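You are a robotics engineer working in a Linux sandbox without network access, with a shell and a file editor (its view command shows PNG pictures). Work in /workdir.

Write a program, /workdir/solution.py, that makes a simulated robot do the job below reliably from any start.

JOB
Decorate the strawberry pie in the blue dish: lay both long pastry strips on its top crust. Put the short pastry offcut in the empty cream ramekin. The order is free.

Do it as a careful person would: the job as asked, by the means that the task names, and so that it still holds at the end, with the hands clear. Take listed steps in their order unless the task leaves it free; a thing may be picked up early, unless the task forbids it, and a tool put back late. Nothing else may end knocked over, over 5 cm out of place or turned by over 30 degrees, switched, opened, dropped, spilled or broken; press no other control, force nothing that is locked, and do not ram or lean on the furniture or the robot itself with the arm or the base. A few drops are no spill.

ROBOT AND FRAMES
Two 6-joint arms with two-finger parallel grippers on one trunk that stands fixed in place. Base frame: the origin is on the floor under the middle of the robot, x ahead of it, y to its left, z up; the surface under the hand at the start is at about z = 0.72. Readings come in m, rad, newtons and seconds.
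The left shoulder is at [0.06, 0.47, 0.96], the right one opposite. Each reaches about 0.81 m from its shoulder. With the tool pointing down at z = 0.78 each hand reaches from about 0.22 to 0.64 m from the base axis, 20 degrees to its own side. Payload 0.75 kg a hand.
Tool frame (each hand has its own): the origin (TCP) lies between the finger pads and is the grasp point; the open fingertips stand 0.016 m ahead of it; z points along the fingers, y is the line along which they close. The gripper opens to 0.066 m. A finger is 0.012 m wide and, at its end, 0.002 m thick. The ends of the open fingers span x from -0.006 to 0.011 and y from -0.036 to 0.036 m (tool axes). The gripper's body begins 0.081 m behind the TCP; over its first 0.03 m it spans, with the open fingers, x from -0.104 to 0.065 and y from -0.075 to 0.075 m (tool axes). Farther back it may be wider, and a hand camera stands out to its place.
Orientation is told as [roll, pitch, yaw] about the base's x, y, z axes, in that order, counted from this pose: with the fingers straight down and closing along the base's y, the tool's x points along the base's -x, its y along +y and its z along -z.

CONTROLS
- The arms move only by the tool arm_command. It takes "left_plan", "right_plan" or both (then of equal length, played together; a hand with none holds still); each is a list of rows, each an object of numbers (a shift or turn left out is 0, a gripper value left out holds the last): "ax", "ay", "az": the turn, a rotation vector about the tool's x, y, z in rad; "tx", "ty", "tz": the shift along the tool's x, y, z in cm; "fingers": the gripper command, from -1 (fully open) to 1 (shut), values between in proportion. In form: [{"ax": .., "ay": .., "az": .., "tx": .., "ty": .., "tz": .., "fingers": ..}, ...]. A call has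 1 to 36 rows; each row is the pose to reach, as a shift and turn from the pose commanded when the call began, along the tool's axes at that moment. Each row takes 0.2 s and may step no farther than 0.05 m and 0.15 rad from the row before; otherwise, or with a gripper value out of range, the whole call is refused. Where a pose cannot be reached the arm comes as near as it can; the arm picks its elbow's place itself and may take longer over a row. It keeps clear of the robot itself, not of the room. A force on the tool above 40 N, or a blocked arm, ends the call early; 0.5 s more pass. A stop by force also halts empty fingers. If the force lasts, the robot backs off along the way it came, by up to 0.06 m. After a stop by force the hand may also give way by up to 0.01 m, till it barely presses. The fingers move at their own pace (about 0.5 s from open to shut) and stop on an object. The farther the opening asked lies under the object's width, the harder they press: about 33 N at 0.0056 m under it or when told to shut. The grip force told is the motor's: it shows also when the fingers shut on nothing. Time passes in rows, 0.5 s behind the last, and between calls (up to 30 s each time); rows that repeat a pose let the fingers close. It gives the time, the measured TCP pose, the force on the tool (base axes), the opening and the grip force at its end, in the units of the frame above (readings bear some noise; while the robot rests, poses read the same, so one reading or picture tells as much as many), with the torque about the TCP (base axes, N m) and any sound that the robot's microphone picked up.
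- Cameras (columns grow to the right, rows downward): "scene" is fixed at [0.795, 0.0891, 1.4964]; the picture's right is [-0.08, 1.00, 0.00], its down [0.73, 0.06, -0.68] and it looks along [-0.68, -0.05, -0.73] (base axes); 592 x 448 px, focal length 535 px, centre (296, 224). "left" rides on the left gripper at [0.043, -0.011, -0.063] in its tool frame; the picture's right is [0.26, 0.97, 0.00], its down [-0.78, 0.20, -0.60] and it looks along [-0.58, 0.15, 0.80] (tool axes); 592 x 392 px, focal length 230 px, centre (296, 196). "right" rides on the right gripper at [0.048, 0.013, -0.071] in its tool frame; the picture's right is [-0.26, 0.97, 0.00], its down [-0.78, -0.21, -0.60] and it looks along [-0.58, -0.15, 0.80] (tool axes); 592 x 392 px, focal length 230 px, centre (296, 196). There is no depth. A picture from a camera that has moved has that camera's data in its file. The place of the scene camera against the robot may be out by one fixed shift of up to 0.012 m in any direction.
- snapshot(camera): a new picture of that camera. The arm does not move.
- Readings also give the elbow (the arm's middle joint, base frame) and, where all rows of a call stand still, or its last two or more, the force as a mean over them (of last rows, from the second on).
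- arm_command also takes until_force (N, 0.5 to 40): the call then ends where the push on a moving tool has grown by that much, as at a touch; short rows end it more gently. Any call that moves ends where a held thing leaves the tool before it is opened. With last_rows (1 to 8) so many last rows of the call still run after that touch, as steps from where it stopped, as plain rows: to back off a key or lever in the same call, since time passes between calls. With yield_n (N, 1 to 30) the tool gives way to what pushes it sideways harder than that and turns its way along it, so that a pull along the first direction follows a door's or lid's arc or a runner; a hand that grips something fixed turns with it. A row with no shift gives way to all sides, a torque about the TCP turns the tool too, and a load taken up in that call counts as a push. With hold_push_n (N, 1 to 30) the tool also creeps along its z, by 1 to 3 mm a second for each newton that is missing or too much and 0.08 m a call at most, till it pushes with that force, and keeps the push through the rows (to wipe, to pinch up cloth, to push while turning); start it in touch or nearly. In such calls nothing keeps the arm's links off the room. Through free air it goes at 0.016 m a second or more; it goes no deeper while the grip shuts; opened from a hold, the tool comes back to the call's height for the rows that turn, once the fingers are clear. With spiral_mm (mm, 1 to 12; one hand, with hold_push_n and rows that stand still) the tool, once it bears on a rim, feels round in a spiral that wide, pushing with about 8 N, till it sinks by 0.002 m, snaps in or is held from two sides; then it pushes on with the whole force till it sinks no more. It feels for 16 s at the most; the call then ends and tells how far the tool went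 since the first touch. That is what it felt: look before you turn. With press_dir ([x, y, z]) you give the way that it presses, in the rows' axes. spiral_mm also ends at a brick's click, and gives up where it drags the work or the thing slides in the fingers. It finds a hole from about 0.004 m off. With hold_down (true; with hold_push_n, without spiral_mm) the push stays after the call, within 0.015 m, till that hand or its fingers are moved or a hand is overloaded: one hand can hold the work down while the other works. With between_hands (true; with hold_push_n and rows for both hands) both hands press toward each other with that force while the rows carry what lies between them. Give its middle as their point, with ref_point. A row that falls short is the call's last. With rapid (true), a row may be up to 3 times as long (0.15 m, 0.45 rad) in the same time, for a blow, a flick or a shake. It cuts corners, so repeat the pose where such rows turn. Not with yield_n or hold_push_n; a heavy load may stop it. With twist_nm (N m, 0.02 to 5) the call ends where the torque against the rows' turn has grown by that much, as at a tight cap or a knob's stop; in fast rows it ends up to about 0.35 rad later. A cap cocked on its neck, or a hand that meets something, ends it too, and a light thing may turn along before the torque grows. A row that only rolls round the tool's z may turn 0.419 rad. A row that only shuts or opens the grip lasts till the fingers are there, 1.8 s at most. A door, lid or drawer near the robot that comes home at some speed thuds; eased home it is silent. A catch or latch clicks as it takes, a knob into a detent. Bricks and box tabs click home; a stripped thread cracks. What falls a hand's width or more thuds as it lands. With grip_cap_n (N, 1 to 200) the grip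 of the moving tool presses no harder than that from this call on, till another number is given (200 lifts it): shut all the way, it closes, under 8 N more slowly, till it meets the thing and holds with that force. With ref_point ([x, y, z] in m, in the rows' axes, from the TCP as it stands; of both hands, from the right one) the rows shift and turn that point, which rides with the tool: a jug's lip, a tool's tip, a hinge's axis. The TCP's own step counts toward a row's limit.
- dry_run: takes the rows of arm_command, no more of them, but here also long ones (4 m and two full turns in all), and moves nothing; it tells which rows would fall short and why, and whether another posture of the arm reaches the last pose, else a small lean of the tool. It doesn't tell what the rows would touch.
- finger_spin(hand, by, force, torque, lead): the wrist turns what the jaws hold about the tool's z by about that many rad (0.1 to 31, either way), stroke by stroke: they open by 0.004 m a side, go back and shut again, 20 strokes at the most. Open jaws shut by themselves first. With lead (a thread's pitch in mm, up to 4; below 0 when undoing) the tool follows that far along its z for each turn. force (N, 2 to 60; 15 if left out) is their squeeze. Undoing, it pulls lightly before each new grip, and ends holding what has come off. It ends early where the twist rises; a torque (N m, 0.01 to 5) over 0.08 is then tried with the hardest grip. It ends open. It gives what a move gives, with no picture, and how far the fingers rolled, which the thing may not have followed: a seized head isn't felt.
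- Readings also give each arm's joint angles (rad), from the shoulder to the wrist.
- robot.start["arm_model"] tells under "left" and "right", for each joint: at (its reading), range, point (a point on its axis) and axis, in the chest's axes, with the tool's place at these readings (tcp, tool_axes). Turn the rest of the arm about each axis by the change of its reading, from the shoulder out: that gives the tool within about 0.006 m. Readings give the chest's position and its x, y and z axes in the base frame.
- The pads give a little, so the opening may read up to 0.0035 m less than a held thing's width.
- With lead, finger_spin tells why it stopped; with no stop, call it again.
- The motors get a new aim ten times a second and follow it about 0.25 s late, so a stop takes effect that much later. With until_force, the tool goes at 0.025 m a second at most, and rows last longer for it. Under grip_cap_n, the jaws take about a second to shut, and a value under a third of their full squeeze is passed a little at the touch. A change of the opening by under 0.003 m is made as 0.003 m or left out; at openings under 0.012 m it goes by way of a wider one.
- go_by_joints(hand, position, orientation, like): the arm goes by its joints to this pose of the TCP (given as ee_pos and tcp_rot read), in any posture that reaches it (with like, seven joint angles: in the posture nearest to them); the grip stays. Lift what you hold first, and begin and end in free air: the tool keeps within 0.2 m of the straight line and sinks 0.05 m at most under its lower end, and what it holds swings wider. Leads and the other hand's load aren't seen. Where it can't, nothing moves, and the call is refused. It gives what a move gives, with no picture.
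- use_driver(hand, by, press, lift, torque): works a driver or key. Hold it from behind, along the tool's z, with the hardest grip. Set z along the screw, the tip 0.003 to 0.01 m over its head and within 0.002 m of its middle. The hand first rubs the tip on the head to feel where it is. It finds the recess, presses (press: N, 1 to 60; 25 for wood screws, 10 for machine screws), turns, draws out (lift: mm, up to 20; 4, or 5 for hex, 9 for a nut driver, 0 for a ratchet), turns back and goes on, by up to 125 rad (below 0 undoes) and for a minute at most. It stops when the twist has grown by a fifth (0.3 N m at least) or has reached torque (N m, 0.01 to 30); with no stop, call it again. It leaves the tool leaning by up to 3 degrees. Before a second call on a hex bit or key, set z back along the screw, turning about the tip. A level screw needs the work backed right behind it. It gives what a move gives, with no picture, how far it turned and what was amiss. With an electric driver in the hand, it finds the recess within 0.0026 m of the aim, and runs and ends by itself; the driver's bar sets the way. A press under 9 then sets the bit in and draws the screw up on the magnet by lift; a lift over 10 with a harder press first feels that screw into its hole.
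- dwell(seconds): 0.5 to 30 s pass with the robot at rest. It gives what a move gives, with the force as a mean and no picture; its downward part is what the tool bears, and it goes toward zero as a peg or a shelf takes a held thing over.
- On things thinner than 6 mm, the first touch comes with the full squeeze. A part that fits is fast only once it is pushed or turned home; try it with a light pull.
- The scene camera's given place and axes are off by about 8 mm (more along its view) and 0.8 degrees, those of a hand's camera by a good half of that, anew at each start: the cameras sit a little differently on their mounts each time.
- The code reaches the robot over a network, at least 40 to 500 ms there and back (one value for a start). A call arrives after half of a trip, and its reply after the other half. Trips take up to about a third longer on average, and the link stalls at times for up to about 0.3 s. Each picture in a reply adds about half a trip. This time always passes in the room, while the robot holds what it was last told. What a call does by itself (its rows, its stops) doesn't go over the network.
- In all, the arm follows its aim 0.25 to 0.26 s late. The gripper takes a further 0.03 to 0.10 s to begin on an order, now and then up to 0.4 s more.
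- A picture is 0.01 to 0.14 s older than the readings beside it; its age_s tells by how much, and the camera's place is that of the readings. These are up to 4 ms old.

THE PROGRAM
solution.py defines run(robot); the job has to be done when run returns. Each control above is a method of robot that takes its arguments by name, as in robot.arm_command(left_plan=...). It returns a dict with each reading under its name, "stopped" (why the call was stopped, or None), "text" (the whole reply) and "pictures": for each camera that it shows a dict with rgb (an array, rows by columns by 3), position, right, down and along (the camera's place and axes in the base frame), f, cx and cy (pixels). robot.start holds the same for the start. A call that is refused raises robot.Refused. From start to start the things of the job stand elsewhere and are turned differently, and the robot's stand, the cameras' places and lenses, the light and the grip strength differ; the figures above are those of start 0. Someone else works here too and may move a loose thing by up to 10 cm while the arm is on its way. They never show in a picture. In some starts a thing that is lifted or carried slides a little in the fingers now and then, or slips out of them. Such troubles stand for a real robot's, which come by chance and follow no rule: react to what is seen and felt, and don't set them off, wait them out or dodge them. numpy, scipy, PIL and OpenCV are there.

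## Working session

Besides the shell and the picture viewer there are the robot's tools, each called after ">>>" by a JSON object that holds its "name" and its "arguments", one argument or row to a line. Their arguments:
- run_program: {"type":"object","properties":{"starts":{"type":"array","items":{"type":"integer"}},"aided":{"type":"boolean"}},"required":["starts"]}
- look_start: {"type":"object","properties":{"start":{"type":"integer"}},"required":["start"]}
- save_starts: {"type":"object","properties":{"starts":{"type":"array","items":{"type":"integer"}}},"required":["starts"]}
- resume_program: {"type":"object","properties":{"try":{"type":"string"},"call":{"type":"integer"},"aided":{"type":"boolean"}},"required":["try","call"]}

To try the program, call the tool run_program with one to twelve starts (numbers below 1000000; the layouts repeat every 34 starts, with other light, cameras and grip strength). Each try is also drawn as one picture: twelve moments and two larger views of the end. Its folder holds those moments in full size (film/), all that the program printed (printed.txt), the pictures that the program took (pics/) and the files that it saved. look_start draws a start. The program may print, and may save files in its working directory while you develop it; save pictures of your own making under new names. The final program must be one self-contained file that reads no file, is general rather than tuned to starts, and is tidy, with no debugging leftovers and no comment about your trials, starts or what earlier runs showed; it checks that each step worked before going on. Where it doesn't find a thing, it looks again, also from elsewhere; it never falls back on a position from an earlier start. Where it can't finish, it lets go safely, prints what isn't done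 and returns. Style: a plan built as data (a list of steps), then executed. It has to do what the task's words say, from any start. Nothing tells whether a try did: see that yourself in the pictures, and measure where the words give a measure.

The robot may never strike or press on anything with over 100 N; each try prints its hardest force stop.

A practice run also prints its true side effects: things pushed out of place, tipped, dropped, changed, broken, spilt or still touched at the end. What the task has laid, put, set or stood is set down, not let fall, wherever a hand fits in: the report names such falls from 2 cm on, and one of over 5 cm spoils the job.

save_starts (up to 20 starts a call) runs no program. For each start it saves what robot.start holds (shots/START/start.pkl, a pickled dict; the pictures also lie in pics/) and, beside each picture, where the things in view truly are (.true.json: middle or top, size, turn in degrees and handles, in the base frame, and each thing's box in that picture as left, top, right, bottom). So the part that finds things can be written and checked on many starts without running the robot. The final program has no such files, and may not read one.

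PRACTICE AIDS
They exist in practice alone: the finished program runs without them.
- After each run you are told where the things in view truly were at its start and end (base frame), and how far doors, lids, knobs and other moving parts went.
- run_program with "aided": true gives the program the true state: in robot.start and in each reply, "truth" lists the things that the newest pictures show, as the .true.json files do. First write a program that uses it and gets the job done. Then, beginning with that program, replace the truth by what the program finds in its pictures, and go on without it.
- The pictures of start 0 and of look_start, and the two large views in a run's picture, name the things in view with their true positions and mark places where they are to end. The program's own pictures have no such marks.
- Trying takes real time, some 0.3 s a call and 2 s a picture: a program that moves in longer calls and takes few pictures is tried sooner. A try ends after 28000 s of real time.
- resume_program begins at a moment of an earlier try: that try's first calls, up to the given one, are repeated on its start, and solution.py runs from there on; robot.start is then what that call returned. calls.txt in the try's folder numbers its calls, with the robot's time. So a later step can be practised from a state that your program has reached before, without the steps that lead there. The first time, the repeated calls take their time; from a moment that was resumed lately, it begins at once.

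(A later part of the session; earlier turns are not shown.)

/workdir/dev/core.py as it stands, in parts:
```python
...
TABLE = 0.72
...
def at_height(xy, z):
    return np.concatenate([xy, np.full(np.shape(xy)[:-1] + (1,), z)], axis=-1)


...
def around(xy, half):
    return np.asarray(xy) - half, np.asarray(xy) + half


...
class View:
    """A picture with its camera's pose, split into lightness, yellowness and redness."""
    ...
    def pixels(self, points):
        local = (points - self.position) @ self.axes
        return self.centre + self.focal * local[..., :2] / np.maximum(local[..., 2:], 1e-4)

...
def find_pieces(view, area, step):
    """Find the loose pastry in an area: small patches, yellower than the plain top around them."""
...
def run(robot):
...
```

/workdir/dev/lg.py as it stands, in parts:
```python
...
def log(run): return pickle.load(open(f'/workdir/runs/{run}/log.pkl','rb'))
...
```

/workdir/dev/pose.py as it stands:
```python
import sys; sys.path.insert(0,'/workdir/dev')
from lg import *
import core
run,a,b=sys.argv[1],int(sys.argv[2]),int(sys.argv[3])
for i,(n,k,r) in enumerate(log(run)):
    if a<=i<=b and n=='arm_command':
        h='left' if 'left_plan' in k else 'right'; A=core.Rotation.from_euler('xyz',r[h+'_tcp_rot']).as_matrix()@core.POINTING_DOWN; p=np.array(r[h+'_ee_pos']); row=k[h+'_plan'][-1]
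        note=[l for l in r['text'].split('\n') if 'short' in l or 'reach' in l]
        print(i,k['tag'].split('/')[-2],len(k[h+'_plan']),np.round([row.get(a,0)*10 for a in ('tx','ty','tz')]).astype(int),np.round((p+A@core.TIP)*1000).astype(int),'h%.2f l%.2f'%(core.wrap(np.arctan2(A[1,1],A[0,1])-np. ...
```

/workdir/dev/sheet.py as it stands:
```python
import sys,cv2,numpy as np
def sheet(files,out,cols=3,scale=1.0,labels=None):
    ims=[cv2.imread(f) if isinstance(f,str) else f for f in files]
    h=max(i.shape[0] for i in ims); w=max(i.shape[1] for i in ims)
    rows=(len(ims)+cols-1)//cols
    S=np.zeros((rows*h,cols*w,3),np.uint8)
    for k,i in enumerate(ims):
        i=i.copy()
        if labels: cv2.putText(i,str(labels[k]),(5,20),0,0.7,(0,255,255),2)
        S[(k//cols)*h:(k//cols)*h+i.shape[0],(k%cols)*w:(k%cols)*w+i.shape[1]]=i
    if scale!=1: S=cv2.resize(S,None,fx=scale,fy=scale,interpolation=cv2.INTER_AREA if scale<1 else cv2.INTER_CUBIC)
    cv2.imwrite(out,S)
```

```bash
cd /workdir && python3 - <<'E'
import sys; sys.path.insert(0,'/workdir/dev')
from lg import *
from core import *
ims,labs=[],[]
for run,xy in(('066_start51',(0.63,0.083)),('066_start74',(0.451,-0.02)),('066_start47',(0.59,-0.11))):
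    L=log(run); P=[(i,k,r) for i,(n,k,r) in enumerate(L) if n=='snapshot' and 'survey' in k['tag']]
    last=[j for j,(i,k,r) in enumerate(P) if k['camera']=='scene'][-1]
    for i,k,r in P[last:]:
        v=View(r['pictures'][k['camera']]); u=v.pixels(at_height(np.array(xy),TABLE))
        if not(0<u[0]<592 and 0<u[1]<v.rgb.shape[0]): continue
        ims.append(cv2.resize(cv2.getRectSubPix(v.rgb,(120,120),tuple(map(float,u))),None,fx=2,fy=2,interpolation=cv2.INTER_CUBIC)[...,::-1]); labs.append(f"{run[-2:]} {i} {k['camera']}")
        print(run,i,k['camera'],[(p.xy.round(3).tolist(),int(p.area*1e6),bool(p.clear)) for p in find_pieces(v,around(np.array(xy),0.12),0.001)])
sheet(ims,'/workdir/dev/view/a.png',6,1,labs)
E
python3 dev/pose.py 066_start47 296 316 j | cut -c1-150; python3 dev/lg.py 066_start47 truth 280 351 | grep offcut; python3 dev/pose.py 066_start52 308 313 j | cut -c1-150
```

```text
066_start51 196 scene []
066_start51 199 left [([0.619, 0.088], 479, False)]
066_start51 202 right []
066_start51 205 left []
066_start51 214 left []
066_start51 218 right []
066_start74 228 scene []
066_start74 231 left []
066_start74 234 right []
066_start74 246 left [([0.481, -0.073], 1162, False)]
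066_start47 330 scene []
066_start47 333 left []
066_start47 336 right []
066_start47 343 right []
066_start47 348 left []
066_start47 351 right []
297 move 1 [  0 -11  21] [ 652 -142  774] h0.52 l0.52 R574 [12  7  1] [ 0.49  1.04  0.85  0.09  0.74 -0.07] 
300 lower 1 [ 2 -2 10] [ 654 -142  767] h0.52 l0.52 R575 [-24 -11   5] [ 0.48  1.06  0.84  0.1   0.73 -0.08] 
301 lower 1 [ 3 -2 10] [ 656 -142  757] h0.52 l0.52 R577 [-23 -11   6] [ 0.48  1.09  0.82  0.1   0.72 -0.08] 
302 lower 1 [ 4 -1  9] [ 657 -141  747] h0.53 l0.52 R578 [-15  -8   6] [ 0.48  1.12  0.8   0.12  0.71 -0.1 ] 
303 lower 1 [ 4 -1  6] [ 658 -141  743] h0.53 l0.53 R578 [-9 -4  6] [ 0.48  1.13  0.8   0.12  0.69 -0.11] 
304 lower 1 [3 0 4] [ 659 -141  741] h0.53 l0.54 R578 [6 3 5] [ 0.48  1.13  0.8   0.12  0.68 -0.11] 
305 lower 1 [3 0 2] [ 658 -142  737] h0.53 l0.53 R577 [10  6  5] [ 0.48  1.13  0.81  0.12  0.67 -0.1 ] 
306 lower 1 [2 0 1] [ 658 -142  737] h0.53 l0.53 R577 [-6 -3  7] [ 0.48  1.13  0.81  0.12  0.67 -0.1 ] 
307 lower 1 [1 0 2] [ 658 -142  737] h0.53 l0.53 R577 [-9 -4 10] [ 0.48  1.13  0.81  0.12  0.67 -0.1 ] 
308 set_opening 2 [0 0 0] [ 660 -140  739] h0.53 l0.54 R579 [9 6 9] [ 0.48  1.13  0.8   0.12  0.68 -0.1 ] 
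309 move 4 [-16   2 -33] [ 649 -148  739] h0.52 l0.48 R577 [ 26  14 -10] [ 0.48  1.12  0.82  0.1   0.74 -0.09] 
310 move 4 [-25   3 -28] [ 655 -145  770] h0.53 l0.50 R578 [ 0  1 -8] [ 0.48  1.07  0.81  0.11  0.77 -0.09] 
311 move 1 [-6  1 -3] [ 658 -142  780] h0.53 l0.52 R578 [12  5 -6] [ 0.48  1.06  0.8   0.11  0.76 -0.09] 
312 sway 21 [-2  0 -4] [ 660 -140  791] h0.53 l0.54 R579 [10  5 -5] [ 0.48  1.05  0.8   0.1   0.77 -0.09] 
313 move 8 [-11   9   6] [ 668 -117  817] h1.24 l0.88 R592 [-23  -6   5] [ 0.34  1.17  0.62  0.87  0.94 -1.28] 
314 move 2 [19  1 11] [ 669 -117  815] h1.25 l0.87 R594 [20  7 -1] [ 0.34  1.19  0.59  0.85  0.96 -1.27] 
315 move 2 [ -3   2 -51] [ 656 -152  836] h1.24 l0.85 R577 [28 10 -7] [ 0.29  1.03  0.81  0.87  0.97 -1.32] 
316 move 9 [-65 224  68] [474   0 874] h1.11 l0.37 R568 [-19 -20  -2] [ 0.8   0.82  0.91  0.16  1.08 -0.36] 
281 g/straddle offcut [0.472, -0.004, 0.722] top 0.726 sides [42.  0.]
288 pinch/look_at_scene offcut [0.472, -0.004, 0.722] top 0.726 sides [42.  0.]
295 carry/look_at_scene offcut [0.635, -0.141, 0.791] top 0.796 sides [ 0. 44.]
296 lay_in_goal/line_up offcut [0.635, -0.141, 0.791] top 0.796 sides [ 0. 43.]
298 lay_in_goal/line_up offcut [0.648, -0.142, 0.767] top 0.773 sides [ 0. 43.]
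299 <lambda>/_state offcut [0.648, -0.142, 0.767] top 0.772 sides [ 0. 43.]
321 pastry_at_fingers/pastry_at_fingers offcut [0.581, -0.07, 0.766] top 0.77 sides [  0. 326.]
323 pastry_at_fingers/pastry_at_fingers offcut [0.58, -0.07, 0.766] top 0.77 sides [  0. 331.]
330 survey/look_at_scene offcut [0.573, -0.095, 0.757] top 0.786 sides [290.   0.]
333 _run_code/survey offcut [0.573, -0.095, 0.757] top 0.786 sides [290.   0.]
336 _run_code/survey offcut [0.573, -0.095, 0.757] top 0.786 sides [290.   0.]
339 _run_code/survey offcut [0.573, -0.095, 0.757] top 0.786 sides [290.   0.]
343 _run_code/survey offcut [0.573, -0.095, 0.757] top 0.786 sides [290.   0.]
348 _run_code/survey offcut [0.573, -0.095, 0.757] top 0.786 sides [290.   0.]
351 _run_code/survey offcut [0.573, -0.095, 0.757] top 0.786 sides [290.   0.]
308 squeeze 1 [0 0 0] [421  47 723] h1.66 l0.28 R584 [-4 -7  6] [ 0.91  1.16  0.74  0.19  1.03 -0.84] 
309 squeeze 1 [0 0 0] [421  47 723] h1.66 l0.28 R584 [-4 -7  5] [ 0.91  1.16  0.74  0.19  1.03 -0.84] 
310 swing 12 [ 140 -204 -116] [ 633 -100  796] h0.70 l0.42 R597 [-30 -19   2] [ 0.57  1.15  0.54  0.03  1.03 -0.14] 
312 move 5 [-19   0  14] [635 -98 767] h0.81 l0.50 R587 [-24 -16   0] [ 0.54  1.13  0.69  0.15  0.84 -0.34] 
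313 move 5 [  38  -24 -112] [ 590 -168  836] h1.03 l0.73 R491 [19  8 -6] [ 0.38  0.68  1.45  0.83  0.55 -1.27] 
```

View /workdir/dev/view/a.png

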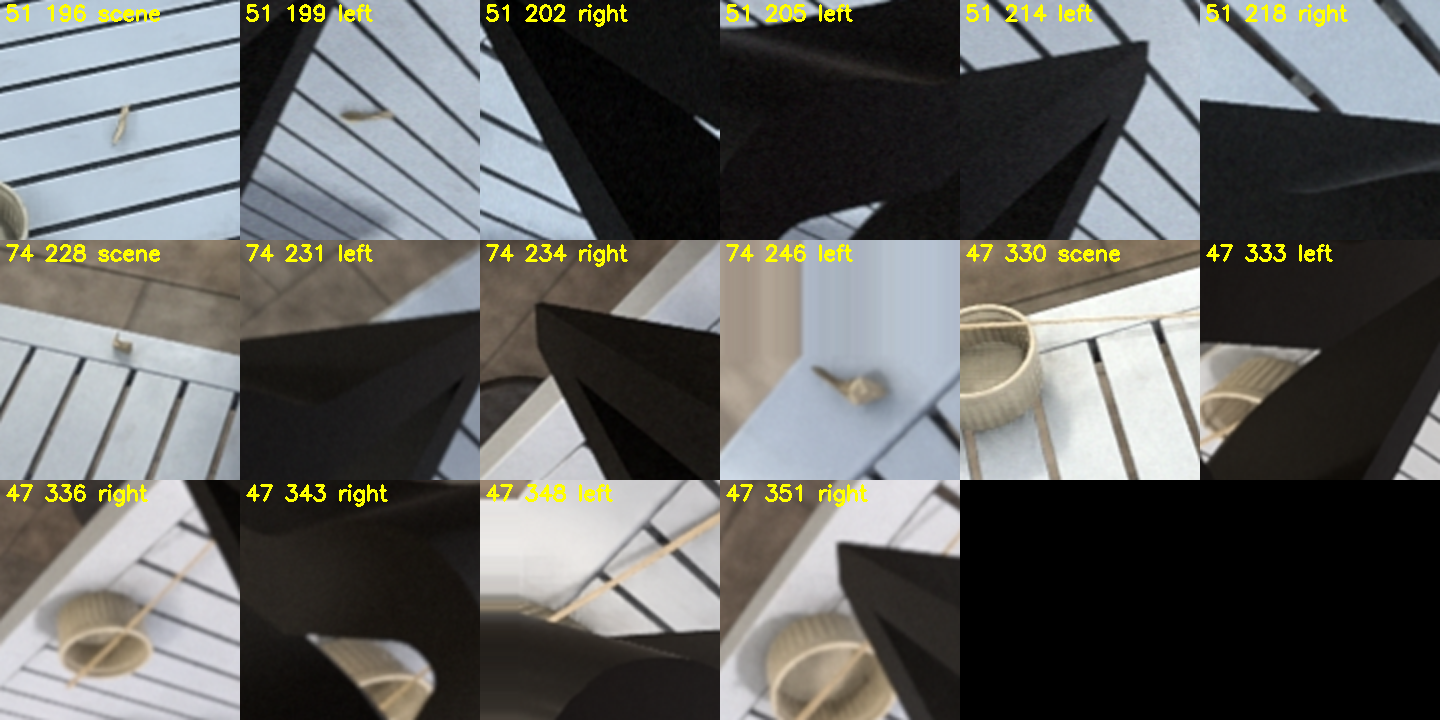

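```bash
cd /workdir; wc -l dev/src/*.py; cat dev/src/a_see.py
```

```text
   373 dev/src/a_see.py
   274 dev/src/b_arm.py
    51 dev/src/bench.py
    79 dev/src/bn.py
   458 dev/src/c_job.py
     4 dev/src/m.py
    40 dev/src/probe.py
    16 dev/src/v1.py
    23 dev/src/v2.py
    13 dev/src/v3.py
     7 dev/src/v4.py
     8 dev/src/v5.py
    10 dev/src/v6.py
     9 dev/src/v7.py
    25 dev/src/v8.py
    19 dev/src/w1.py
    19 dev/src/w10.py
    23 dev/src/w11.py
    17 dev/src/w12.py
    26 dev/src/w13.py
    38 dev/src/w14.py
    43 dev/src/w15.py
    37 dev/src/w16.py
    20 dev/src/w2.py
    14 dev/src/w3.py
     5 dev/src/w4.py
     6 dev/src/w5.py
    32 dev/src/w6.py
    16 dev/src/w7.py
    14 dev/src/w8.py
    21 dev/src/w9.py
    54 dev/src/x1.py
     7 dev/src/x1a.py
    58 dev/src/x2.py
     3 dev/src/x2a.py
    62 dev/src/x3.py
     3 dev/src/x3a.py
    13 dev/src/x4.py
    32 dev/src/y1.py
    42 dev/src/y2.py
    24 dev/src/y3.py
    32 dev/src/z1.py
    21 dev/src/z_dev.py
  2091 total
"""Lay two pastry strips on the pie's top crust and put the offcut in the cream ramekin.

The scene camera gives a rough map, from which a plan (a list of steps) is built. Each step is
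steered and checked with the hand's own camera. After the plan, or after a step that failed, the
table is surveyed anew and whatever is still to do is planned again.

Units are metres and radians, in the base frame unless the tool's axes are named.
"""
from dataclasses import dataclass, replace

import cv2
import numpy as np
from scipy.ndimage import grey_closing, map_coordinates
from scipy.spatial.transform import Rotation

TABLE = 0.72
PASTRY_TOP = TABLE + 0.003
SLAT_PITCHES = (0.04, 0.065)
TRAVEL_HEIGHT = TABLE + 0.13  # lets a hanging strip clear the pie's rim
WORK_AREA = ((0.14, -0.75), (0.95, 0.75))

UP = np.array([0.0, 0.0, 1.0])
POINTING_DOWN = np.diag([-1.0, 1.0, -1.0])
FULL_OPENING = 0.066
# In the tool's axes: the point between the finger ends, and the edge of one finger end (with y
# counted outward from its pad).
TIP = np.array([0.003, 0.0, 0.016])
FINGER_EDGE = np.array([[0.0112, 0.0060, 0.0020], [0.0078, 0.0005, 0.0160],
                        [-0.0019, 0.0004, 0.0165], [-0.0096, 0.0026, 0.0005]])


@dataclass(frozen=True)
class Vessel:
    """A round thing that takes pastry; rim and floor are heights in the base frame."""
    name: str
    radius: float
    rim: float
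    floor: float
    foot_radius: float  # 0 where the side differs in colour from the top
    hover: float  # the height at which the fingers arrive over it
    glance: float  # the height at which they are checked for pastry that clings
    release: float  # how wide they may open in it
    play: float  # how far they may be swayed or wiped there


PIE = Vessel("pie", 0.124, rim=TABLE + 0.054, floor=TABLE + 0.055, foot_radius=0.0,
             hover=TABLE + 0.105, glance=TABLE + 0.12, release=0.05, play=0.024)
RAMEKIN = Vessel("ramekin", 0.0445, rim=TABLE + 0.044, floor=TABLE + 0.006, foot_radius=0.04,
                 hover=TABLE + 0.085, glance=TABLE + 0.074, release=0.028, play=0.017)
BARE_TABLE = Vessel("table", 0.045, rim=TABLE, floor=TABLE, foot_radius=0.0,
                    hover=TABLE + 0.07, glance=TABLE + 0.055, release=0.05, play=0.024)


@dataclass
class Piece:
    """A piece of pastry that lies loose; it is clear where bare table was seen all round it."""
    xy: np.ndarray
    angle: float
    area: float
    clear: bool
    cells: np.ndarray
    yellow: float  # as the camera that found it sees it
    kind: str = None

    @property
    def small(self):
        return self.area < 680e-6

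    def section(self, spot, heading):
        """Return the middle and the width of the piece where fingers at a spot close on it."""
        across = direction(heading + np.pi / 2)
        apart = abs((self.cells - spot) @ direction(heading))
        low, high = np.percentile((self.cells[apart < apart.min() + 0.005] - spot) @ across, [5, 95])
        return spot + across * (low + high) / 2, (high - low) / 0.9


# ------------------------------------------------------------------------------------- geometry

def unit(vectors):
    return vectors / np.linalg.norm(vectors, axis=-1, keepdims=True)


def direction(angle):
    return np.stack([np.cos(angle), np.sin(angle)], axis=-1)


def wrap(angle, period=2 * np.pi):
    return (angle + period / 2) % period - period / 2


def distance(a, b):
    return np.linalg.norm(np.subtract(a, b), axis=-1)


def turn(vector):
    return Rotation.from_rotvec(vector).as_matrix()


def turn_vector(matrix):
    return Rotation.from_matrix(matrix).as_rotvec()


def at_height(xy, z):
    return np.concatenate([xy, np.full(np.shape(xy)[:-1] + (1,), z)], axis=-1)


def grid(*ranges):
    return np.stack(np.meshgrid(*ranges, indexing="ij"), axis=-1)


def spread(half, step):
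    return np.arange(-round(half / step), round(half / step) + 1) * step


def around(xy, half):
    return np.asarray(xy) - half, np.asarray(xy) + half


def cells_of(area, step):
    (x0, y0), (x1, y1) = area
    return grid(np.arange(x0, x1, step), np.arange(y0, y1, step))


def disc(diameter, step):
    size = int(diameter / step) | 1
    return cv2.getStructuringElement(cv2.MORPH_ELLIPSE, (size, size))


def grow(mask, by, step):
    return cv2.dilate(mask.astype(np.uint8), disc(2 * by, step)) > 0


# --------------------------------------------------------------------------------------- seeing

class View:
    """A picture with its camera's pose, split into lightness, yellowness and redness."""

    def __init__(self, picture):
        self.rgb = np.asarray(picture["rgb"], np.uint8)
        self.position = np.array(picture["position"], float)
        self.axes = np.column_stack([picture[name] for name in ("right", "down", "along")])
        self.focal = picture["f"]
        self.centre = np.array([picture["cx"], picture["cy"]]) - 0.5
        smooth = cv2.GaussianBlur(self.rgb.astype(np.float32), (0, 0), 0.7)
        red, green, blue = cv2.split(np.log(smooth + 10))
        self.light = smooth.mean(axis=2) / max(np.percentile(smooth.mean(axis=2), 95), 1.0)
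        self.glare = np.interp(smooth.mean(axis=2), (200, 235), (0.0, 1.0))
        self.yellow = green - blue
        self.red = red - green - np.percentile((red - green)[self.light > 0.4], 15)  # less the colour cast

    def swing(self, rotation, pivot):
        self.position = pivot + rotation @ (self.position - pivot)
        self.axes = rotation @ self.axes

    def pixels(self, points):
        local = (points - self.position) @ self.axes
        return self.centre + self.focal * local[..., :2] / np.maximum(local[..., 2:], 1e-4)

    def rays(self, pixels):
        return unit(at_height((pixels - self.centre) / self.focal, 1.0) @ self.axes.T)

    def sample(self, image, points, outside=0.0):
        return read_pixels(image, self.pixels(points), outside)


def read_pixels(image, pixels, outside=0.0):
    return map_coordinates(image, [pixels[..., 1], pixels[..., 0]], order=1, cval=outside)


def fit_camera_mount(view, tcp, axes, opening):
    """Find how far a hand camera sits from its told place, from where it sees the finger ends.

    Returns the shift in the tool's axes and how clearly the fingers stood out (0 to 1).
    """
    shares = np.linspace(0.1, 0.9, 9)[:, None]
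    points, normals = [], []
    for side in (-1, 1):
        edge = tcp + ((FINGER_EDGE + [0, opening / 2, 0]) * [1, side, 1]) @ axes.T
        for start, end in zip(edge, edge[1:]):
            along = unit(view.pixels(end) - view.pixels(start))
            points.extend(start + shares * (end - start))
            normals.extend([side * np.array([-along[1], along[0]])] * len(shares))
    points, normals = np.array(points), np.array(normals)
    shade = np.log(view.light + 0.05)
    best = np.zeros(3)
    for half, step, band in ((0.012, 0.001, 2.5), (0.0015, 0.00025, 1.2)):
        across = spread(half, step)
        shifts = best + grid(across, across, 2 * across).reshape(-1, 3) @ view.axes.T
        pixels = view.pixels(points - shifts[:, None])
        contrast = read_pixels(shade, pixels + band * normals) - read_pixels(shade, pixels - band * normals)
        scores = np.tanh(contrast).mean(axis=1)
        best = shifts[scores.argmax()]
    return axes.T @ best, scores.max()


def fit_table_tilt(view):
    """Return the turn that makes the table level in this view, or None if too little of it shows.

    The gaps between the slats are parallel, which gives the slope along them, and evenly
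    spaced, which gives the slope across them.
    """
    lines = cv2.createLineSegmentDetector().detect(cv2.cvtColor(view.rgb, cv2.COLOR_RGB2GRAY))[0]
    if lines is None:
        return None
    ends = lines.reshape(-1, 2, 2)
    rays = view.rays(ends)
    lengths, middles = distance(ends[:, 0], ends[:, 1]), unit(rays.sum(axis=1))
    height = view.position[2] - TABLE
    near = (lengths > 18) & (-middles[:, 2] > height / np.hypot(height, 0.38))
    if near.sum() < 12:
        return None
    lengths, middles, normals = lengths[near], middles[near], unit(np.cross(rays[near, 0], rays[near, 1]))

    def agreement(ways):
        miss = (ways @ normals.T) / np.sqrt(1.001 - (ways @ middles.T) ** 2)
        return np.exp(-(miss / 0.012) ** 2)

    bearing, slope = grid(np.arange(0, np.pi, 0.009), spread(0.2, 0.009)).reshape(-1, 2).T
    ways = unit(np.column_stack([direction(bearing), slope]))
    along = ways[(agreement(ways) @ lengths).argmax()]
    for _ in range(4):
        along = np.linalg.eigh((normals.T * agreement(along) * lengths ** 2) @ normals)[1][:, 0]
    gaps = agreement(along) > 0.2
    if gaps.sum() < 12 or lengths[gaps].sum() < 1500:
        return None

    across = unit(np.cross(UP, along))
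    up = np.cross(along, across)
    angles = np.arctan2(middles[gaps] @ across, -middles[gaps] @ up)
    dark_side = np.sign(np.cross(normals[gaps], middles[gaps]) @ along)
    weights = np.sqrt(lengths[gaps]) / np.sqrt(lengths[gaps]).sum()
    slope, pitch = grid(spread(0.2, 0.002), np.geomspace(*SLAT_PITCHES, 150)).reshape(-1, 2).T
    phases = np.exp(2j * np.pi * height * np.tan(angles - slope[:, None]) / pitch[:, None])
    evenness = sum(np.abs(phases @ (weights * (dark_side == side))) for side in (-1, 1))
    if evenness.max() < 0.85:
        return None
    slope = slope[evenness.argmax()]
    return turn(np.cross(up * np.cos(slope) - across * np.sin(slope), UP))


def room_from_gaps(view, places):
    """Tell how far each of some neighbouring places lies from the middle of a gap between slats."""
    middle, steps = places.mean(axis=0), spread(0.1, 0.001)
    ways = direction(np.radians(np.arange(0, 180, 1.5)))
    frames = np.stack([ways, ways[:, ::-1] * [-1, 1]], axis=1)
    points = middle + grid(steps, spread(0.08, 0.008)) @ frames[:, None]
    shade = np.log(view.sample(view.light, at_height(points, TABLE)) + 0.05)
    depths = np.minimum(grey_closing(shade, (1, 13, 1)) - shade, 0.7).mean(axis=2)
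    best = depths.var(axis=1).argmax()
    pitches = np.linspace(*SLAT_PITCHES, 100)
    waves = np.exp(2j * np.pi * steps / pitches[:, None]) @ np.maximum(depths[best] - np.median(depths[best]), 0) ** 2
    pitch, wave = pitches[abs(waves).argmax()], waves[abs(waves).argmax()]
    return abs(wrap((places - middle) @ ways[best] - np.angle(wave) / (2 * np.pi) * pitch, pitch))


def find_pieces(view, area, step):
    """Find the loose pastry in an area: small patches, yellower than the plain top around them."""
    cells = cells_of(area, step)
    points = at_height(cells, PASTRY_TOP)
    light, yellow, red = (view.sample(image, points) for image in (view.light, view.yellow, view.red))
    bleach = 1 / (1 + 0.8 * view.sample(view.glare, points))
    seen = light > 0.16
    if not seen.any():
        return []
    usual = np.median(yellow[seen])
    coded = np.clip(np.where(seen, yellow - usual, 0) * 400 + 128, 0, 255).astype(np.uint8)
    ground = usual + (cv2.medianBlur(coded, int(0.05 / step) | 1).astype(float) - 128) / 400
    excess = (yellow - ground) / bleach
    pastry = (seen & (excess > 0.09) & (red < 0.35)).astype(np.uint8)
    cores = cv2.morphologyEx(pastry, cv2.MORPH_OPEN, disc(0.0065, step))
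    count, labels = cv2.connectedComponents(pastry & cv2.dilate(cores, disc(0.018, step)))
    candidates = []
    for label in range(1, count):
        patch = (labels == label) & (cores > 0)
        size = patch.sum() * step ** 2
        if 190e-6 < size < 1700e-6 and np.median(excess[patch]) > 0.115:
            offsets = cells[patch] - cells[patch].mean(axis=0)
            axis = np.linalg.eigh(offsets.T @ offsets)[1][:, 1]
            length, width = np.ptp(offsets @ axis) + step, np.ptp(offsets @ [-axis[1], axis[0]]) + step
            if 0.016 < length < 0.11 and width < 0.05 and 0.0065 < size / length < 0.026:
                candidates.append((patch, np.arctan2(axis[1], axis[0]), size))
    taken = grow(np.isin(labels, [labels[patch][0] for patch, _, _ in candidates]) & (cores > 0), 0.004, step)
    pieces = []
    for patch, angle, size in candidates:
        ring = grow(patch, 0.014, step) & ~taken
        plain = ring & seen & (yellow < np.median((yellow - 0.08 * bleach)[patch])) & (red < np.median(red[patch]) + 0.1)
        if plain.sum() > max(0.8 * (ring & seen).sum(), 0.3 * ring.sum()):
            on_table = 0.9 < np.median(light[ring]) / np.median(light[patch]) < 1.3
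            clear = on_table and plain.sum() > 0.92 * ring.sum()
            pieces.append(Piece(cells[patch].mean(axis=0), angle, size, clear, cells[patch], np.median(yellow[patch])))
    return pieces


def find_bare_table(view, near, step):
    """Return the places around a piece of pastry that have 6 cm of bare table on every side."""
    cells = cells_of(around(near, 0.4), step)
    points = at_height(cells, TABLE)
    light, yellow, red = (view.sample(image, points) for image in (view.light, view.yellow, view.red))
    sample = (abs(distance(cells, near) - 0.04) < 0.015) & (light > 0.16)
    bare = (light > 0.45 * np.median(light[sample])) & (yellow < np.median(yellow[sample]) + 0.06) \
        & (red < np.median(red[sample]) + 0.06)
    bare = cv2.morphologyEx(bare.astype(np.uint8), cv2.MORPH_CLOSE, disc(0.016, step))
    return cells[cv2.erode(bare, disc(0.12, step), borderValue=0) > 0]


def width_at(view, xy, heading):
    """Measure the pastry that lies along a heading, at a place between the open fingers."""
    across = spread(0.012, 0.0002)
    points = at_height(xy + grid(spread(0.003, 0.001), across) @ direction(heading + np.array([0, np.pi / 2])), PASTRY_TOP)
    yellow, lit = view.sample(view.yellow, points), view.sample(view.light, points) > 0.16
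    halfway = (np.median(yellow[:, abs(across) < 0.002]) + np.median(view.yellow[view.light > 0.7])) / 2
    return np.median(((yellow > halfway) & lit).sum(axis=1)) * 0.0002


def beyond_fingers(view, tcp, axes, opening):
    """Return the pixels just beyond the finger ends, where pastry that hangs from them shows."""
    ends = view.pixels(tcp + (FINGER_EDGE[1] + [0, opening / 2, 0]) * [[1, -1, 1], [1, 1, 1]] @ axes.T)
    along = unit(ends[1] - ends[0])
    return (ends[:, None, None] + grid(np.arange(-30, 31), np.arange(5, 12)) @ [along, (along[1], -along[0])]).reshape(-1, 2)


def change_between(view, other):
    """Tell for each pixel how much two pictures from one place differ, beyond a small shift."""
    first, second = (np.log(cv2.GaussianBlur(each.rgb.astype(np.float32), (0, 0), 0.8) + 25) for each in (view, other))
    second += np.median(first - second, axis=(0, 1))
    square = np.ones((3, 3))
    return np.max([np.maximum(a - cv2.dilate(b, square), cv2.erode(b, square) - a)
                   for a, b in ((first, second), (second, first))], axis=(0, 3))


def shows_in_ramekin(view, xy):
    """Tell if a narrow patch of the ramekin's floor is more orange than its surroundings, as pastry is."""
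    cells = cells_of(around(xy, 0.036), 0.001)
    orange = cv2.GaussianBlur(view.sample(view.yellow + view.red, at_height(cells, RAMEKIN.floor)), (0, 0), 1)
    ridges = cv2.morphologyEx(orange, cv2.MORPH_TOPHAT, disc(0.027, 0.001))[distance(cells, xy) < 0.028]
    return np.percentile(ridges, 96) - np.median(ridges) > 0.055


def shows_on_pie(before, after, xy):
    """Tell if the crust has changed around a place; a strip differs from it only by its shading."""
    cells = cells_of(around(xy, 0.05), 0.001)
    points = at_height(cells[distance(cells, xy) < 0.05], PIE.floor)
    change = np.log((after.sample(after.light, points) + 0.05) / (before.sample(before.light, points) + 0.05))
    return (abs(change - np.median(change)) > 0.07).sum() > 80


def outline_scores(view, vessel, centres, band):
    """Tell for each centre how well a yellowish outline of the vessel's shape stands there."""
    normals = direction(np.linspace(0, 2 * np.pi, 48, endpoint=False))
    edge = centres[:, None] + vessel.radius * normals
    if vessel.foot_radius:
        eye, scale = view.position[:2], (view.position[2] - vessel.rim) / (view.position[2] - TABLE)
        foot = eye + (centres[:, None] + vessel.foot_radius * normals - eye) * scale
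        edge = np.where(((foot - edge) * normals).sum(axis=-1, keepdims=True) > 0, foot, edge)
    lit = np.where((view.light > 0.2) & (view.red < 0.35), view.yellow, np.nan)
    surroundings = lit if vessel.foot_radius else view.yellow
    inside, middle, outside = (view.sample(image, at_height(edge + offset * normals, vessel.rim), np.nan)
                               for image, offset in ((lit, -band), (lit, -0.5 * vessel.radius), (surroundings, band)))
    contrast = np.tanh((np.fmin(inside, middle + 0.03) - outside) / 0.12)
    seen = ~np.isnan(inside + outside)
    return np.where(seen, contrast, 0).sum(axis=1) / np.maximum(seen.sum(axis=1), 0.35 * len(normals)) \
        * (0.7 + 0.3 * seen.mean(axis=1))


def find_vessel(view, vessel, area, least_score=0.45):
    """Return the middle of the pie or the ramekin within an area, or None."""
    band = 0.003 + 0.05 * vessel.radius
    centres = cells_of(area, 0.006).reshape(-1, 2)
    best = centres[outline_scores(view, vessel, centres, band + 0.002).argmax()]
    centres = cells_of(around(best, 0.008), 0.001).reshape(-1, 2)
    scores = outline_scores(view, vessel, centres, band)
    top = scores > scores.max() - 0.03
    return centres[top].mean(axis=0) if scores.max() > least_score else None
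```

```bash
cd /workdir; cat dev/src/b_arm.py
```

```text
# ------------------------------------------------------------------------------------- reaching

SHOULDERS = {"left": np.array([0.06, 0.47, 0.96]), "right": np.array([0.06, -0.47, 0.96])}
PARKING = {"left": np.array([0.27, 0.40, 0.97]), "right": np.array([0.27, -0.40, 0.97])}
PLATFORM_FRONT, PLATFORM_TOP = 0.18, 0.833
EASY_REACH, FULL_REACH = 0.545, 0.59  # farther out, the joints' friction reads as a collision
LEVEL_LEAN = 0.03  # the finger ends are level at this lean
STEEP_LEAN = 0.57
# In the tool's axes: the wrist, and the outermost corners of the gripper's body.
WRIST = np.array([0.0, 0.0, -0.2])
BODY = np.array([[x, side * y, z] for side in (-1, 1) for x, y, z in (
    (0.03, 0.075, -0.075), (-0.03, 0.075, -0.075), (0.065, 0.025, -0.07), (-0.12, 0.025, -0.081))])
HEADINGS = np.radians(np.arange(0, 360, 10))
LEANS = np.radians(np.arange(-22, 51, 2))
GLANCE_LEAN = 0.82  # for seeing the finger ends past a rim
EASY_SKEWS = {"offcut": 0.2, "strip": 0.06}
LIFT_OFF = (0.015, 0.04, 0.075, 0.11)  # row by row, gathering speed


@dataclass(frozen=True)
class Stance:
    """How a hand stands: the fingers close across the heading and lean forward along it."""
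    heading: float
    lean: float
    strain: float = 0.0


def tool_axes(heading, lean):
    angles = np.stack(np.broadcast_arrays(np.negative(lean), heading), axis=-1)
    return Rotation.from_euler("yz", angles).as_matrix() @ POINTING_DOWN


def bearing(hand, xy):
    offset = np.asarray(xy)[..., :2] - SHOULDERS[hand][:2]
    return np.arctan2(offset[..., 1], offset[..., 0])


def within_reach(hand, tip, stance):
    """Return the tool's axes for a stance, tipped about the finger ends if the wrist would be too far out."""
    axes = tool_axes(stance.heading, stance.lean)
    for _ in range(30):
        tool = axes @ (WRIST - TIP)
        if distance(tip + tool, SHOULDERS[hand]) > FULL_REACH:
            axes = turn(0.01 * unit(np.cross(tool, SHOULDERS[hand] - tip))) @ axes
    return axes


def strain(hand, tip, headings, leans, vessels):
    """Rate how hard stances are at a place: 0 is easy, infinite is out of reach or in collision."""
    axes = tool_axes(headings, leans)
    reach = distance(tip + axes @ (WRIST - TIP), SHOULDERS[hand])
    roll = abs(wrap(headings - bearing(hand, tip)))
    body = tip + (BODY - TIP) @ axes.transpose(0, 2, 1)
    room = np.minimum(body[..., 2] - TABLE, np.maximum(body[..., 0] - PLATFORM_FRONT, body[..., 2] - PLATFORM_TOP))
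    for vessel, xy in vessels.items():
        room = np.minimum(room, np.maximum(distance(body[..., :2], xy) - vessel.radius - 0.015,
                                           body[..., 2] - vessel.rim - 0.013))
    room = room.min(axis=1)
    slant = abs(leans - LEVEL_LEAN)  # even a slight one leaves the pinch to the fingers' corners
    cost = (np.maximum(reach - EASY_REACH, 0) / 0.03) ** 2 + 3 * np.tanh(slant / 0.1) + (slant / 0.25) ** 2 \
        + (roll / 2) ** 2 + (np.maximum(0.03 - room, 0) / 0.01) ** 2
    return np.where((reach < FULL_REACH) & (room > 0.004) & (roll < 2.6), cost, np.inf)


def best_stance(hand, tip, vessels, headings=HEADINGS, penalties=0.0, leans=LEANS):
    """Choose the easiest stance at a place from among some headings, each with its penalty."""
    index, leans = grid(np.arange(len(headings)), leans).reshape(-1, 2).T
    headings, penalties = (np.broadcast_to(values, len(headings))[index.astype(int)] for values in (headings, penalties))
    costs = strain(hand, tip, headings, leans, vessels) + penalties
    best, outward = costs.argmin(), bearing(hand, tip)
    return Stance(outward + wrap(headings[best] - outward), leans[best], costs[best])


def gripping_stance(hand, piece, vessels):
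    """Choose the stance for taking a piece across its width, with some skew where that is needed."""
    skews = np.radians(spread(50, 10))
    headings = np.concatenate([piece.angle + skews, piece.angle + np.pi + skews])
    penalties = (skews / EASY_SKEWS[piece.kind]) ** 2
    return best_stance(hand, at_height(piece.xy, TABLE), vessels, headings, np.tile(penalties, 2))


def glancing_stance(hand, tip, vessels, heading, bare_table):
    """Choose a stance near a heading in which the camera sees the finger ends against the bare table."""
    background = tip[:2] + 3 * (tip[2] - TABLE) * direction(HEADINGS)
    clutter = distance(background[:, None], bare_table).min(axis=1, initial=0.1) / 0.04
    outward = np.maximum(np.cos(HEADINGS - bearing(hand, tip)), 0)  # leaning that way flips the wrist
    penalties = clutter ** 2 + 4 * outward ** 2 + 0.5 * wrap(HEADINGS - heading) ** 2
    stance = best_stance(hand, tip, vessels, HEADINGS, penalties, [GLANCE_LEAN])
    return stance if np.isfinite(stance.strain) else Stance(heading, GLANCE_LEAN)


def grip_row(opening):
    return {"fingers": float(1 - 2 * opening / FULL_OPENING)}


class Setback(Exception):
    """A step did not work, so the table has to be surveyed again."""


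class Arm:
    """One arm with its hand and camera. The joints are soft, so every move goes by the readings."""

    def __init__(self, robot, hand):
        self.robot, self.hand = robot, hand
        self.reading = robot.start
        self.error = np.eye(3)
        self.stance = Stance(0.0, 0.0)
        self.home = self.tip
        self.load = None
        shift, quality = fit_camera_mount(View(robot.start["pictures"][hand]), self.tcp, self.axes, self.opening)
        self.mount = shift if quality > 0.35 else np.zeros(3)
        self.look(robot.start["pictures"][hand])

    @property
    def tcp(self):
        return np.array(self.reading[f"{self.hand}_ee_pos"])

    @property
    def read_axes(self):
        return Rotation.from_euler("xyz", self.reading[f"{self.hand}_tcp_rot"]).as_matrix() @ POINTING_DOWN

    @property
    def axes(self):
        """The tool's true axes: the read ones, with the error that the camera has shown."""
        return self.read_axes @ self.error

    @property
    def tip(self):
        return self.tcp + self.axes @ TIP

    @property
    def opening(self):
        return self.reading[f"{self.hand}_gripper_width"]

    @property
    def push(self):
        """The upward force on the fingers, together with the joints' friction."""
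        return self.reading[f"{self.hand}_wrist_force"][2]

    def look(self, picture=None, level=True):
        """Take a picture, and level both it and the tool's axes by the table where that shows."""
        view = View(picture or self.robot.snapshot(camera=self.hand)["pictures"][self.hand])
        view.position += self.read_axes @ self.mount
        view.swing(self.axes @ self.read_axes.T, self.tcp)
        tilt = fit_table_tilt(view) if level else None
        if tilt is not None:
            error = self.read_axes.T @ tilt @ self.axes
            if np.linalg.norm(turn_vector(error)) < 0.16:
                self.error = error
                view.swing(tilt, self.tcp)
        return view

    def play(self, rows):
        """Run rows; soft pastry comes and goes in the grip's sense, so only other stops count."""
        self.reading = self.robot.arm_command(**{f"{self.hand}_plan": rows})
        if self.reading["stopped"] and "left the tool" not in self.reading["stopped"]:
            raise Setback(f"the {self.hand} hand ran into something")

    def row(self, shift, twist=(0, 0, 0), opening=None):
        """Write a shift (base axes) and a turn (tool axes) of the aim as a row."""
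        values = np.r_[100 * self.read_axes.T @ shift, twist].tolist()
        return dict(zip(("tx", "ty", "tz", "ax", "ay", "az"), values), **({} if opening is None else grip_row(opening)))

    def command(self, shift, twist=np.zeros(3), pace=0.03, opening=None):
        """Shift and turn the aim by at most `pace` in each row."""
        count = max(1, np.linalg.norm(shift) / pace, np.linalg.norm(twist) / min(0.14, 5 * pace))
        count = min(int(np.ceil(count)), 36)
        self.play([self.row(share * shift, share * twist, opening) for share in np.arange(1, count + 1) / count])

    def move(self, tip, stance=None, within=0.01, pace=0.03, opening=None):
        """Take the finger ends straight to a place, and make up for what the soft joints leave."""
        stance = stance or self.stance
        if abs(stance.heading - self.stance.heading) > 2.4:
            halfway = Stance((stance.heading + self.stance.heading) / 2, (stance.lean + self.stance.lean) / 2)
            self.move((tip + self.tip) / 2, halfway, 0.05, pace, opening)
        self.stance = stance
        axes = within_reach(self.hand, tip, stance)
        for _ in range(4):
            twist = self.error @ turn_vector(self.axes.T @ axes)
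            if distance(tip, self.tip) < within and np.linalg.norm(twist) < 0.02 + 2 * within:
                return
            self.command(tip - axes @ TIP - self.tcp, twist, pace, opening)
        if distance(tip, self.tip) > within + 0.02:
            raise Setback(f"the {self.hand} hand did not get to {np.round(tip, 2)}")

    def rise(self, height, pace=0.03):
        """Draw the hand back along its fingers, but no more than upward, to at least that height."""
        gain = height - self.tip[2]
        if gain > 0.015:
            back = min(gain, 0.08) * np.tan(self.stance.lean) * direction(self.stance.heading)
            self.move(at_height(self.tip[:2] - back, height), within=0.015, pace=pace)

    def travel(self, tip, stance, pace=0.03, opening=None):
        """Go to a place over the top of everything that stands on the table."""
        self.rise(TRAVEL_HEIGHT, pace)
        if distance(tip[:2], self.tip[:2]) > 0.04 or abs(stance.heading - self.stance.heading) > 0.3:
            self.move(at_height(tip[:2], max(tip[2], TRAVEL_HEIGHT)), stance, 0.025, pace, opening)
        self.move(tip, stance, pace=pace, opening=opening)

    def swing(self, tip, stance):
        """Lift a load and carry it to a place in one go, as pastry draws out while it hangs."""
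        start, axes = self.tip, within_reach(self.hand, at_height(tip[:2], TRAVEL_HEIGHT), stance)
        inward = (0.5 if self.stance.lean > STEEP_LEAN else 0.1) * direction(bearing(self.hand, start))
        top = TRAVEL_HEIGHT - start[2]
        lifts = [at_height(-lift * inward, lift) for lift in LIFT_OFF if lift < top]
        lifted = lifts[-1] if lifts else np.zeros(3)
        shift, twist = tip - start + (self.axes - axes) @ TIP, self.error @ turn_vector(self.axes.T @ axes)
        count = int(np.ceil(max(3, distance(shift[:2], lifted[:2]) / 0.042, np.linalg.norm(twist) / 0.13)))
        if abs(stance.heading - self.stance.heading) < 2.4 and count < 30:
            heights = np.r_[np.full(count - 2, top), np.linspace(top, max(shift[2], top - 0.05), 3)[1:]]
            heights[0] = min(top, lifted[2] + 0.025)
            shares = np.arange(1, count + 1) / count
            path = np.column_stack([lifted[:2] + np.outer(shares, shift[:2] - lifted[:2]), heights])
            self.play([self.row(lift) for lift in lifts] + [self.row(point, share * twist) for point, share in zip(path, shares)])
            if not self.reading["stopped"]:
                self.stance = stance
                return
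        self.travel(tip, stance, pace=0.045)

    def lower(self, xy, height):
        """Creep down over a place, to a height or till the fingers are held up; tell if they were."""
        axes = within_reach(self.hand, at_height(xy, height), self.stance)
        stalls, pushes = 0, []
        for _ in range(40):
            before = self.tip
            if before[2] < height + 0.0015:
                break
            sideways = np.clip(0.7 * (xy - before[:2]), -0.004, 0.004) * (stalls == 0)
            down = np.clip(0.6 * (before[2] - max(height, TABLE + 0.003)), 0.002, 0.01 if stalls == 0 else 0.002)
            self.command(np.r_[sideways, -down], 0.3 * self.error @ turn_vector(self.axes.T @ axes))
            stalls = stalls + 1 if before[2] - self.tip[2] < 0.0006 else 0
            pushes.append(self.push)
            # Friction alone can stall the joints for a while, but it does not raise the push.
            bearing_down = self.push > min(np.median(pushes[:3]), 6) + 4
            if stalls >= (2 if bearing_down else 5 if self.tip[2] < max(height, TABLE) + 0.008 else 9):
                return True
        return False

    def set_opening(self, opening):
        for _ in range(2):
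            if abs(self.opening - opening) > 0.002:
                self.play([grip_row(opening)] * 2)

    def squeeze(self, opening):
        """Close on pastry, and tell if that went smoothly.

        At its touch the fingers may overshoot and come back, which leaves them loose in the dent.
        They then take longer than a row that stands still, or they do not keep their opening.
        """
        readings = []
        for row in ({}, {}, grip_row(opening), {}, {}):
            self.play([row])
            readings.append((self.reading["time"], self.opening))
        times, openings = np.transpose(readings)
        still, closing, *waits = np.diff(times)
        return not 0.42 < closing - min(still, *waits) < 3 and np.ptp(openings[2:]) < 0.001

    def sway(self, reach):
        """Swing the hand from side to side as it rises a little, which shakes off pastry that barely clings."""
        sides = (1, 1, -1, -1) * 5 + (0,)
        self.play([self.row(side * reach * self.read_axes[:, 1] + height * UP)
                   for side, height in zip(sides, np.linspace(0, 0.005, len(sides)))])

    def wipe(self, stroke, force, lowest):
        """Creep down till the fingers bear on something with a force, and draw them along it."""
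        least = self.push
        for _ in range(16):
            if self.push > least + force or self.tip[2] < lowest:
                break
            self.command(-0.0015 * UP)
            least = min(least, self.push)
        self.command(at_height(stroke, 0.0), pace=0.004)
```

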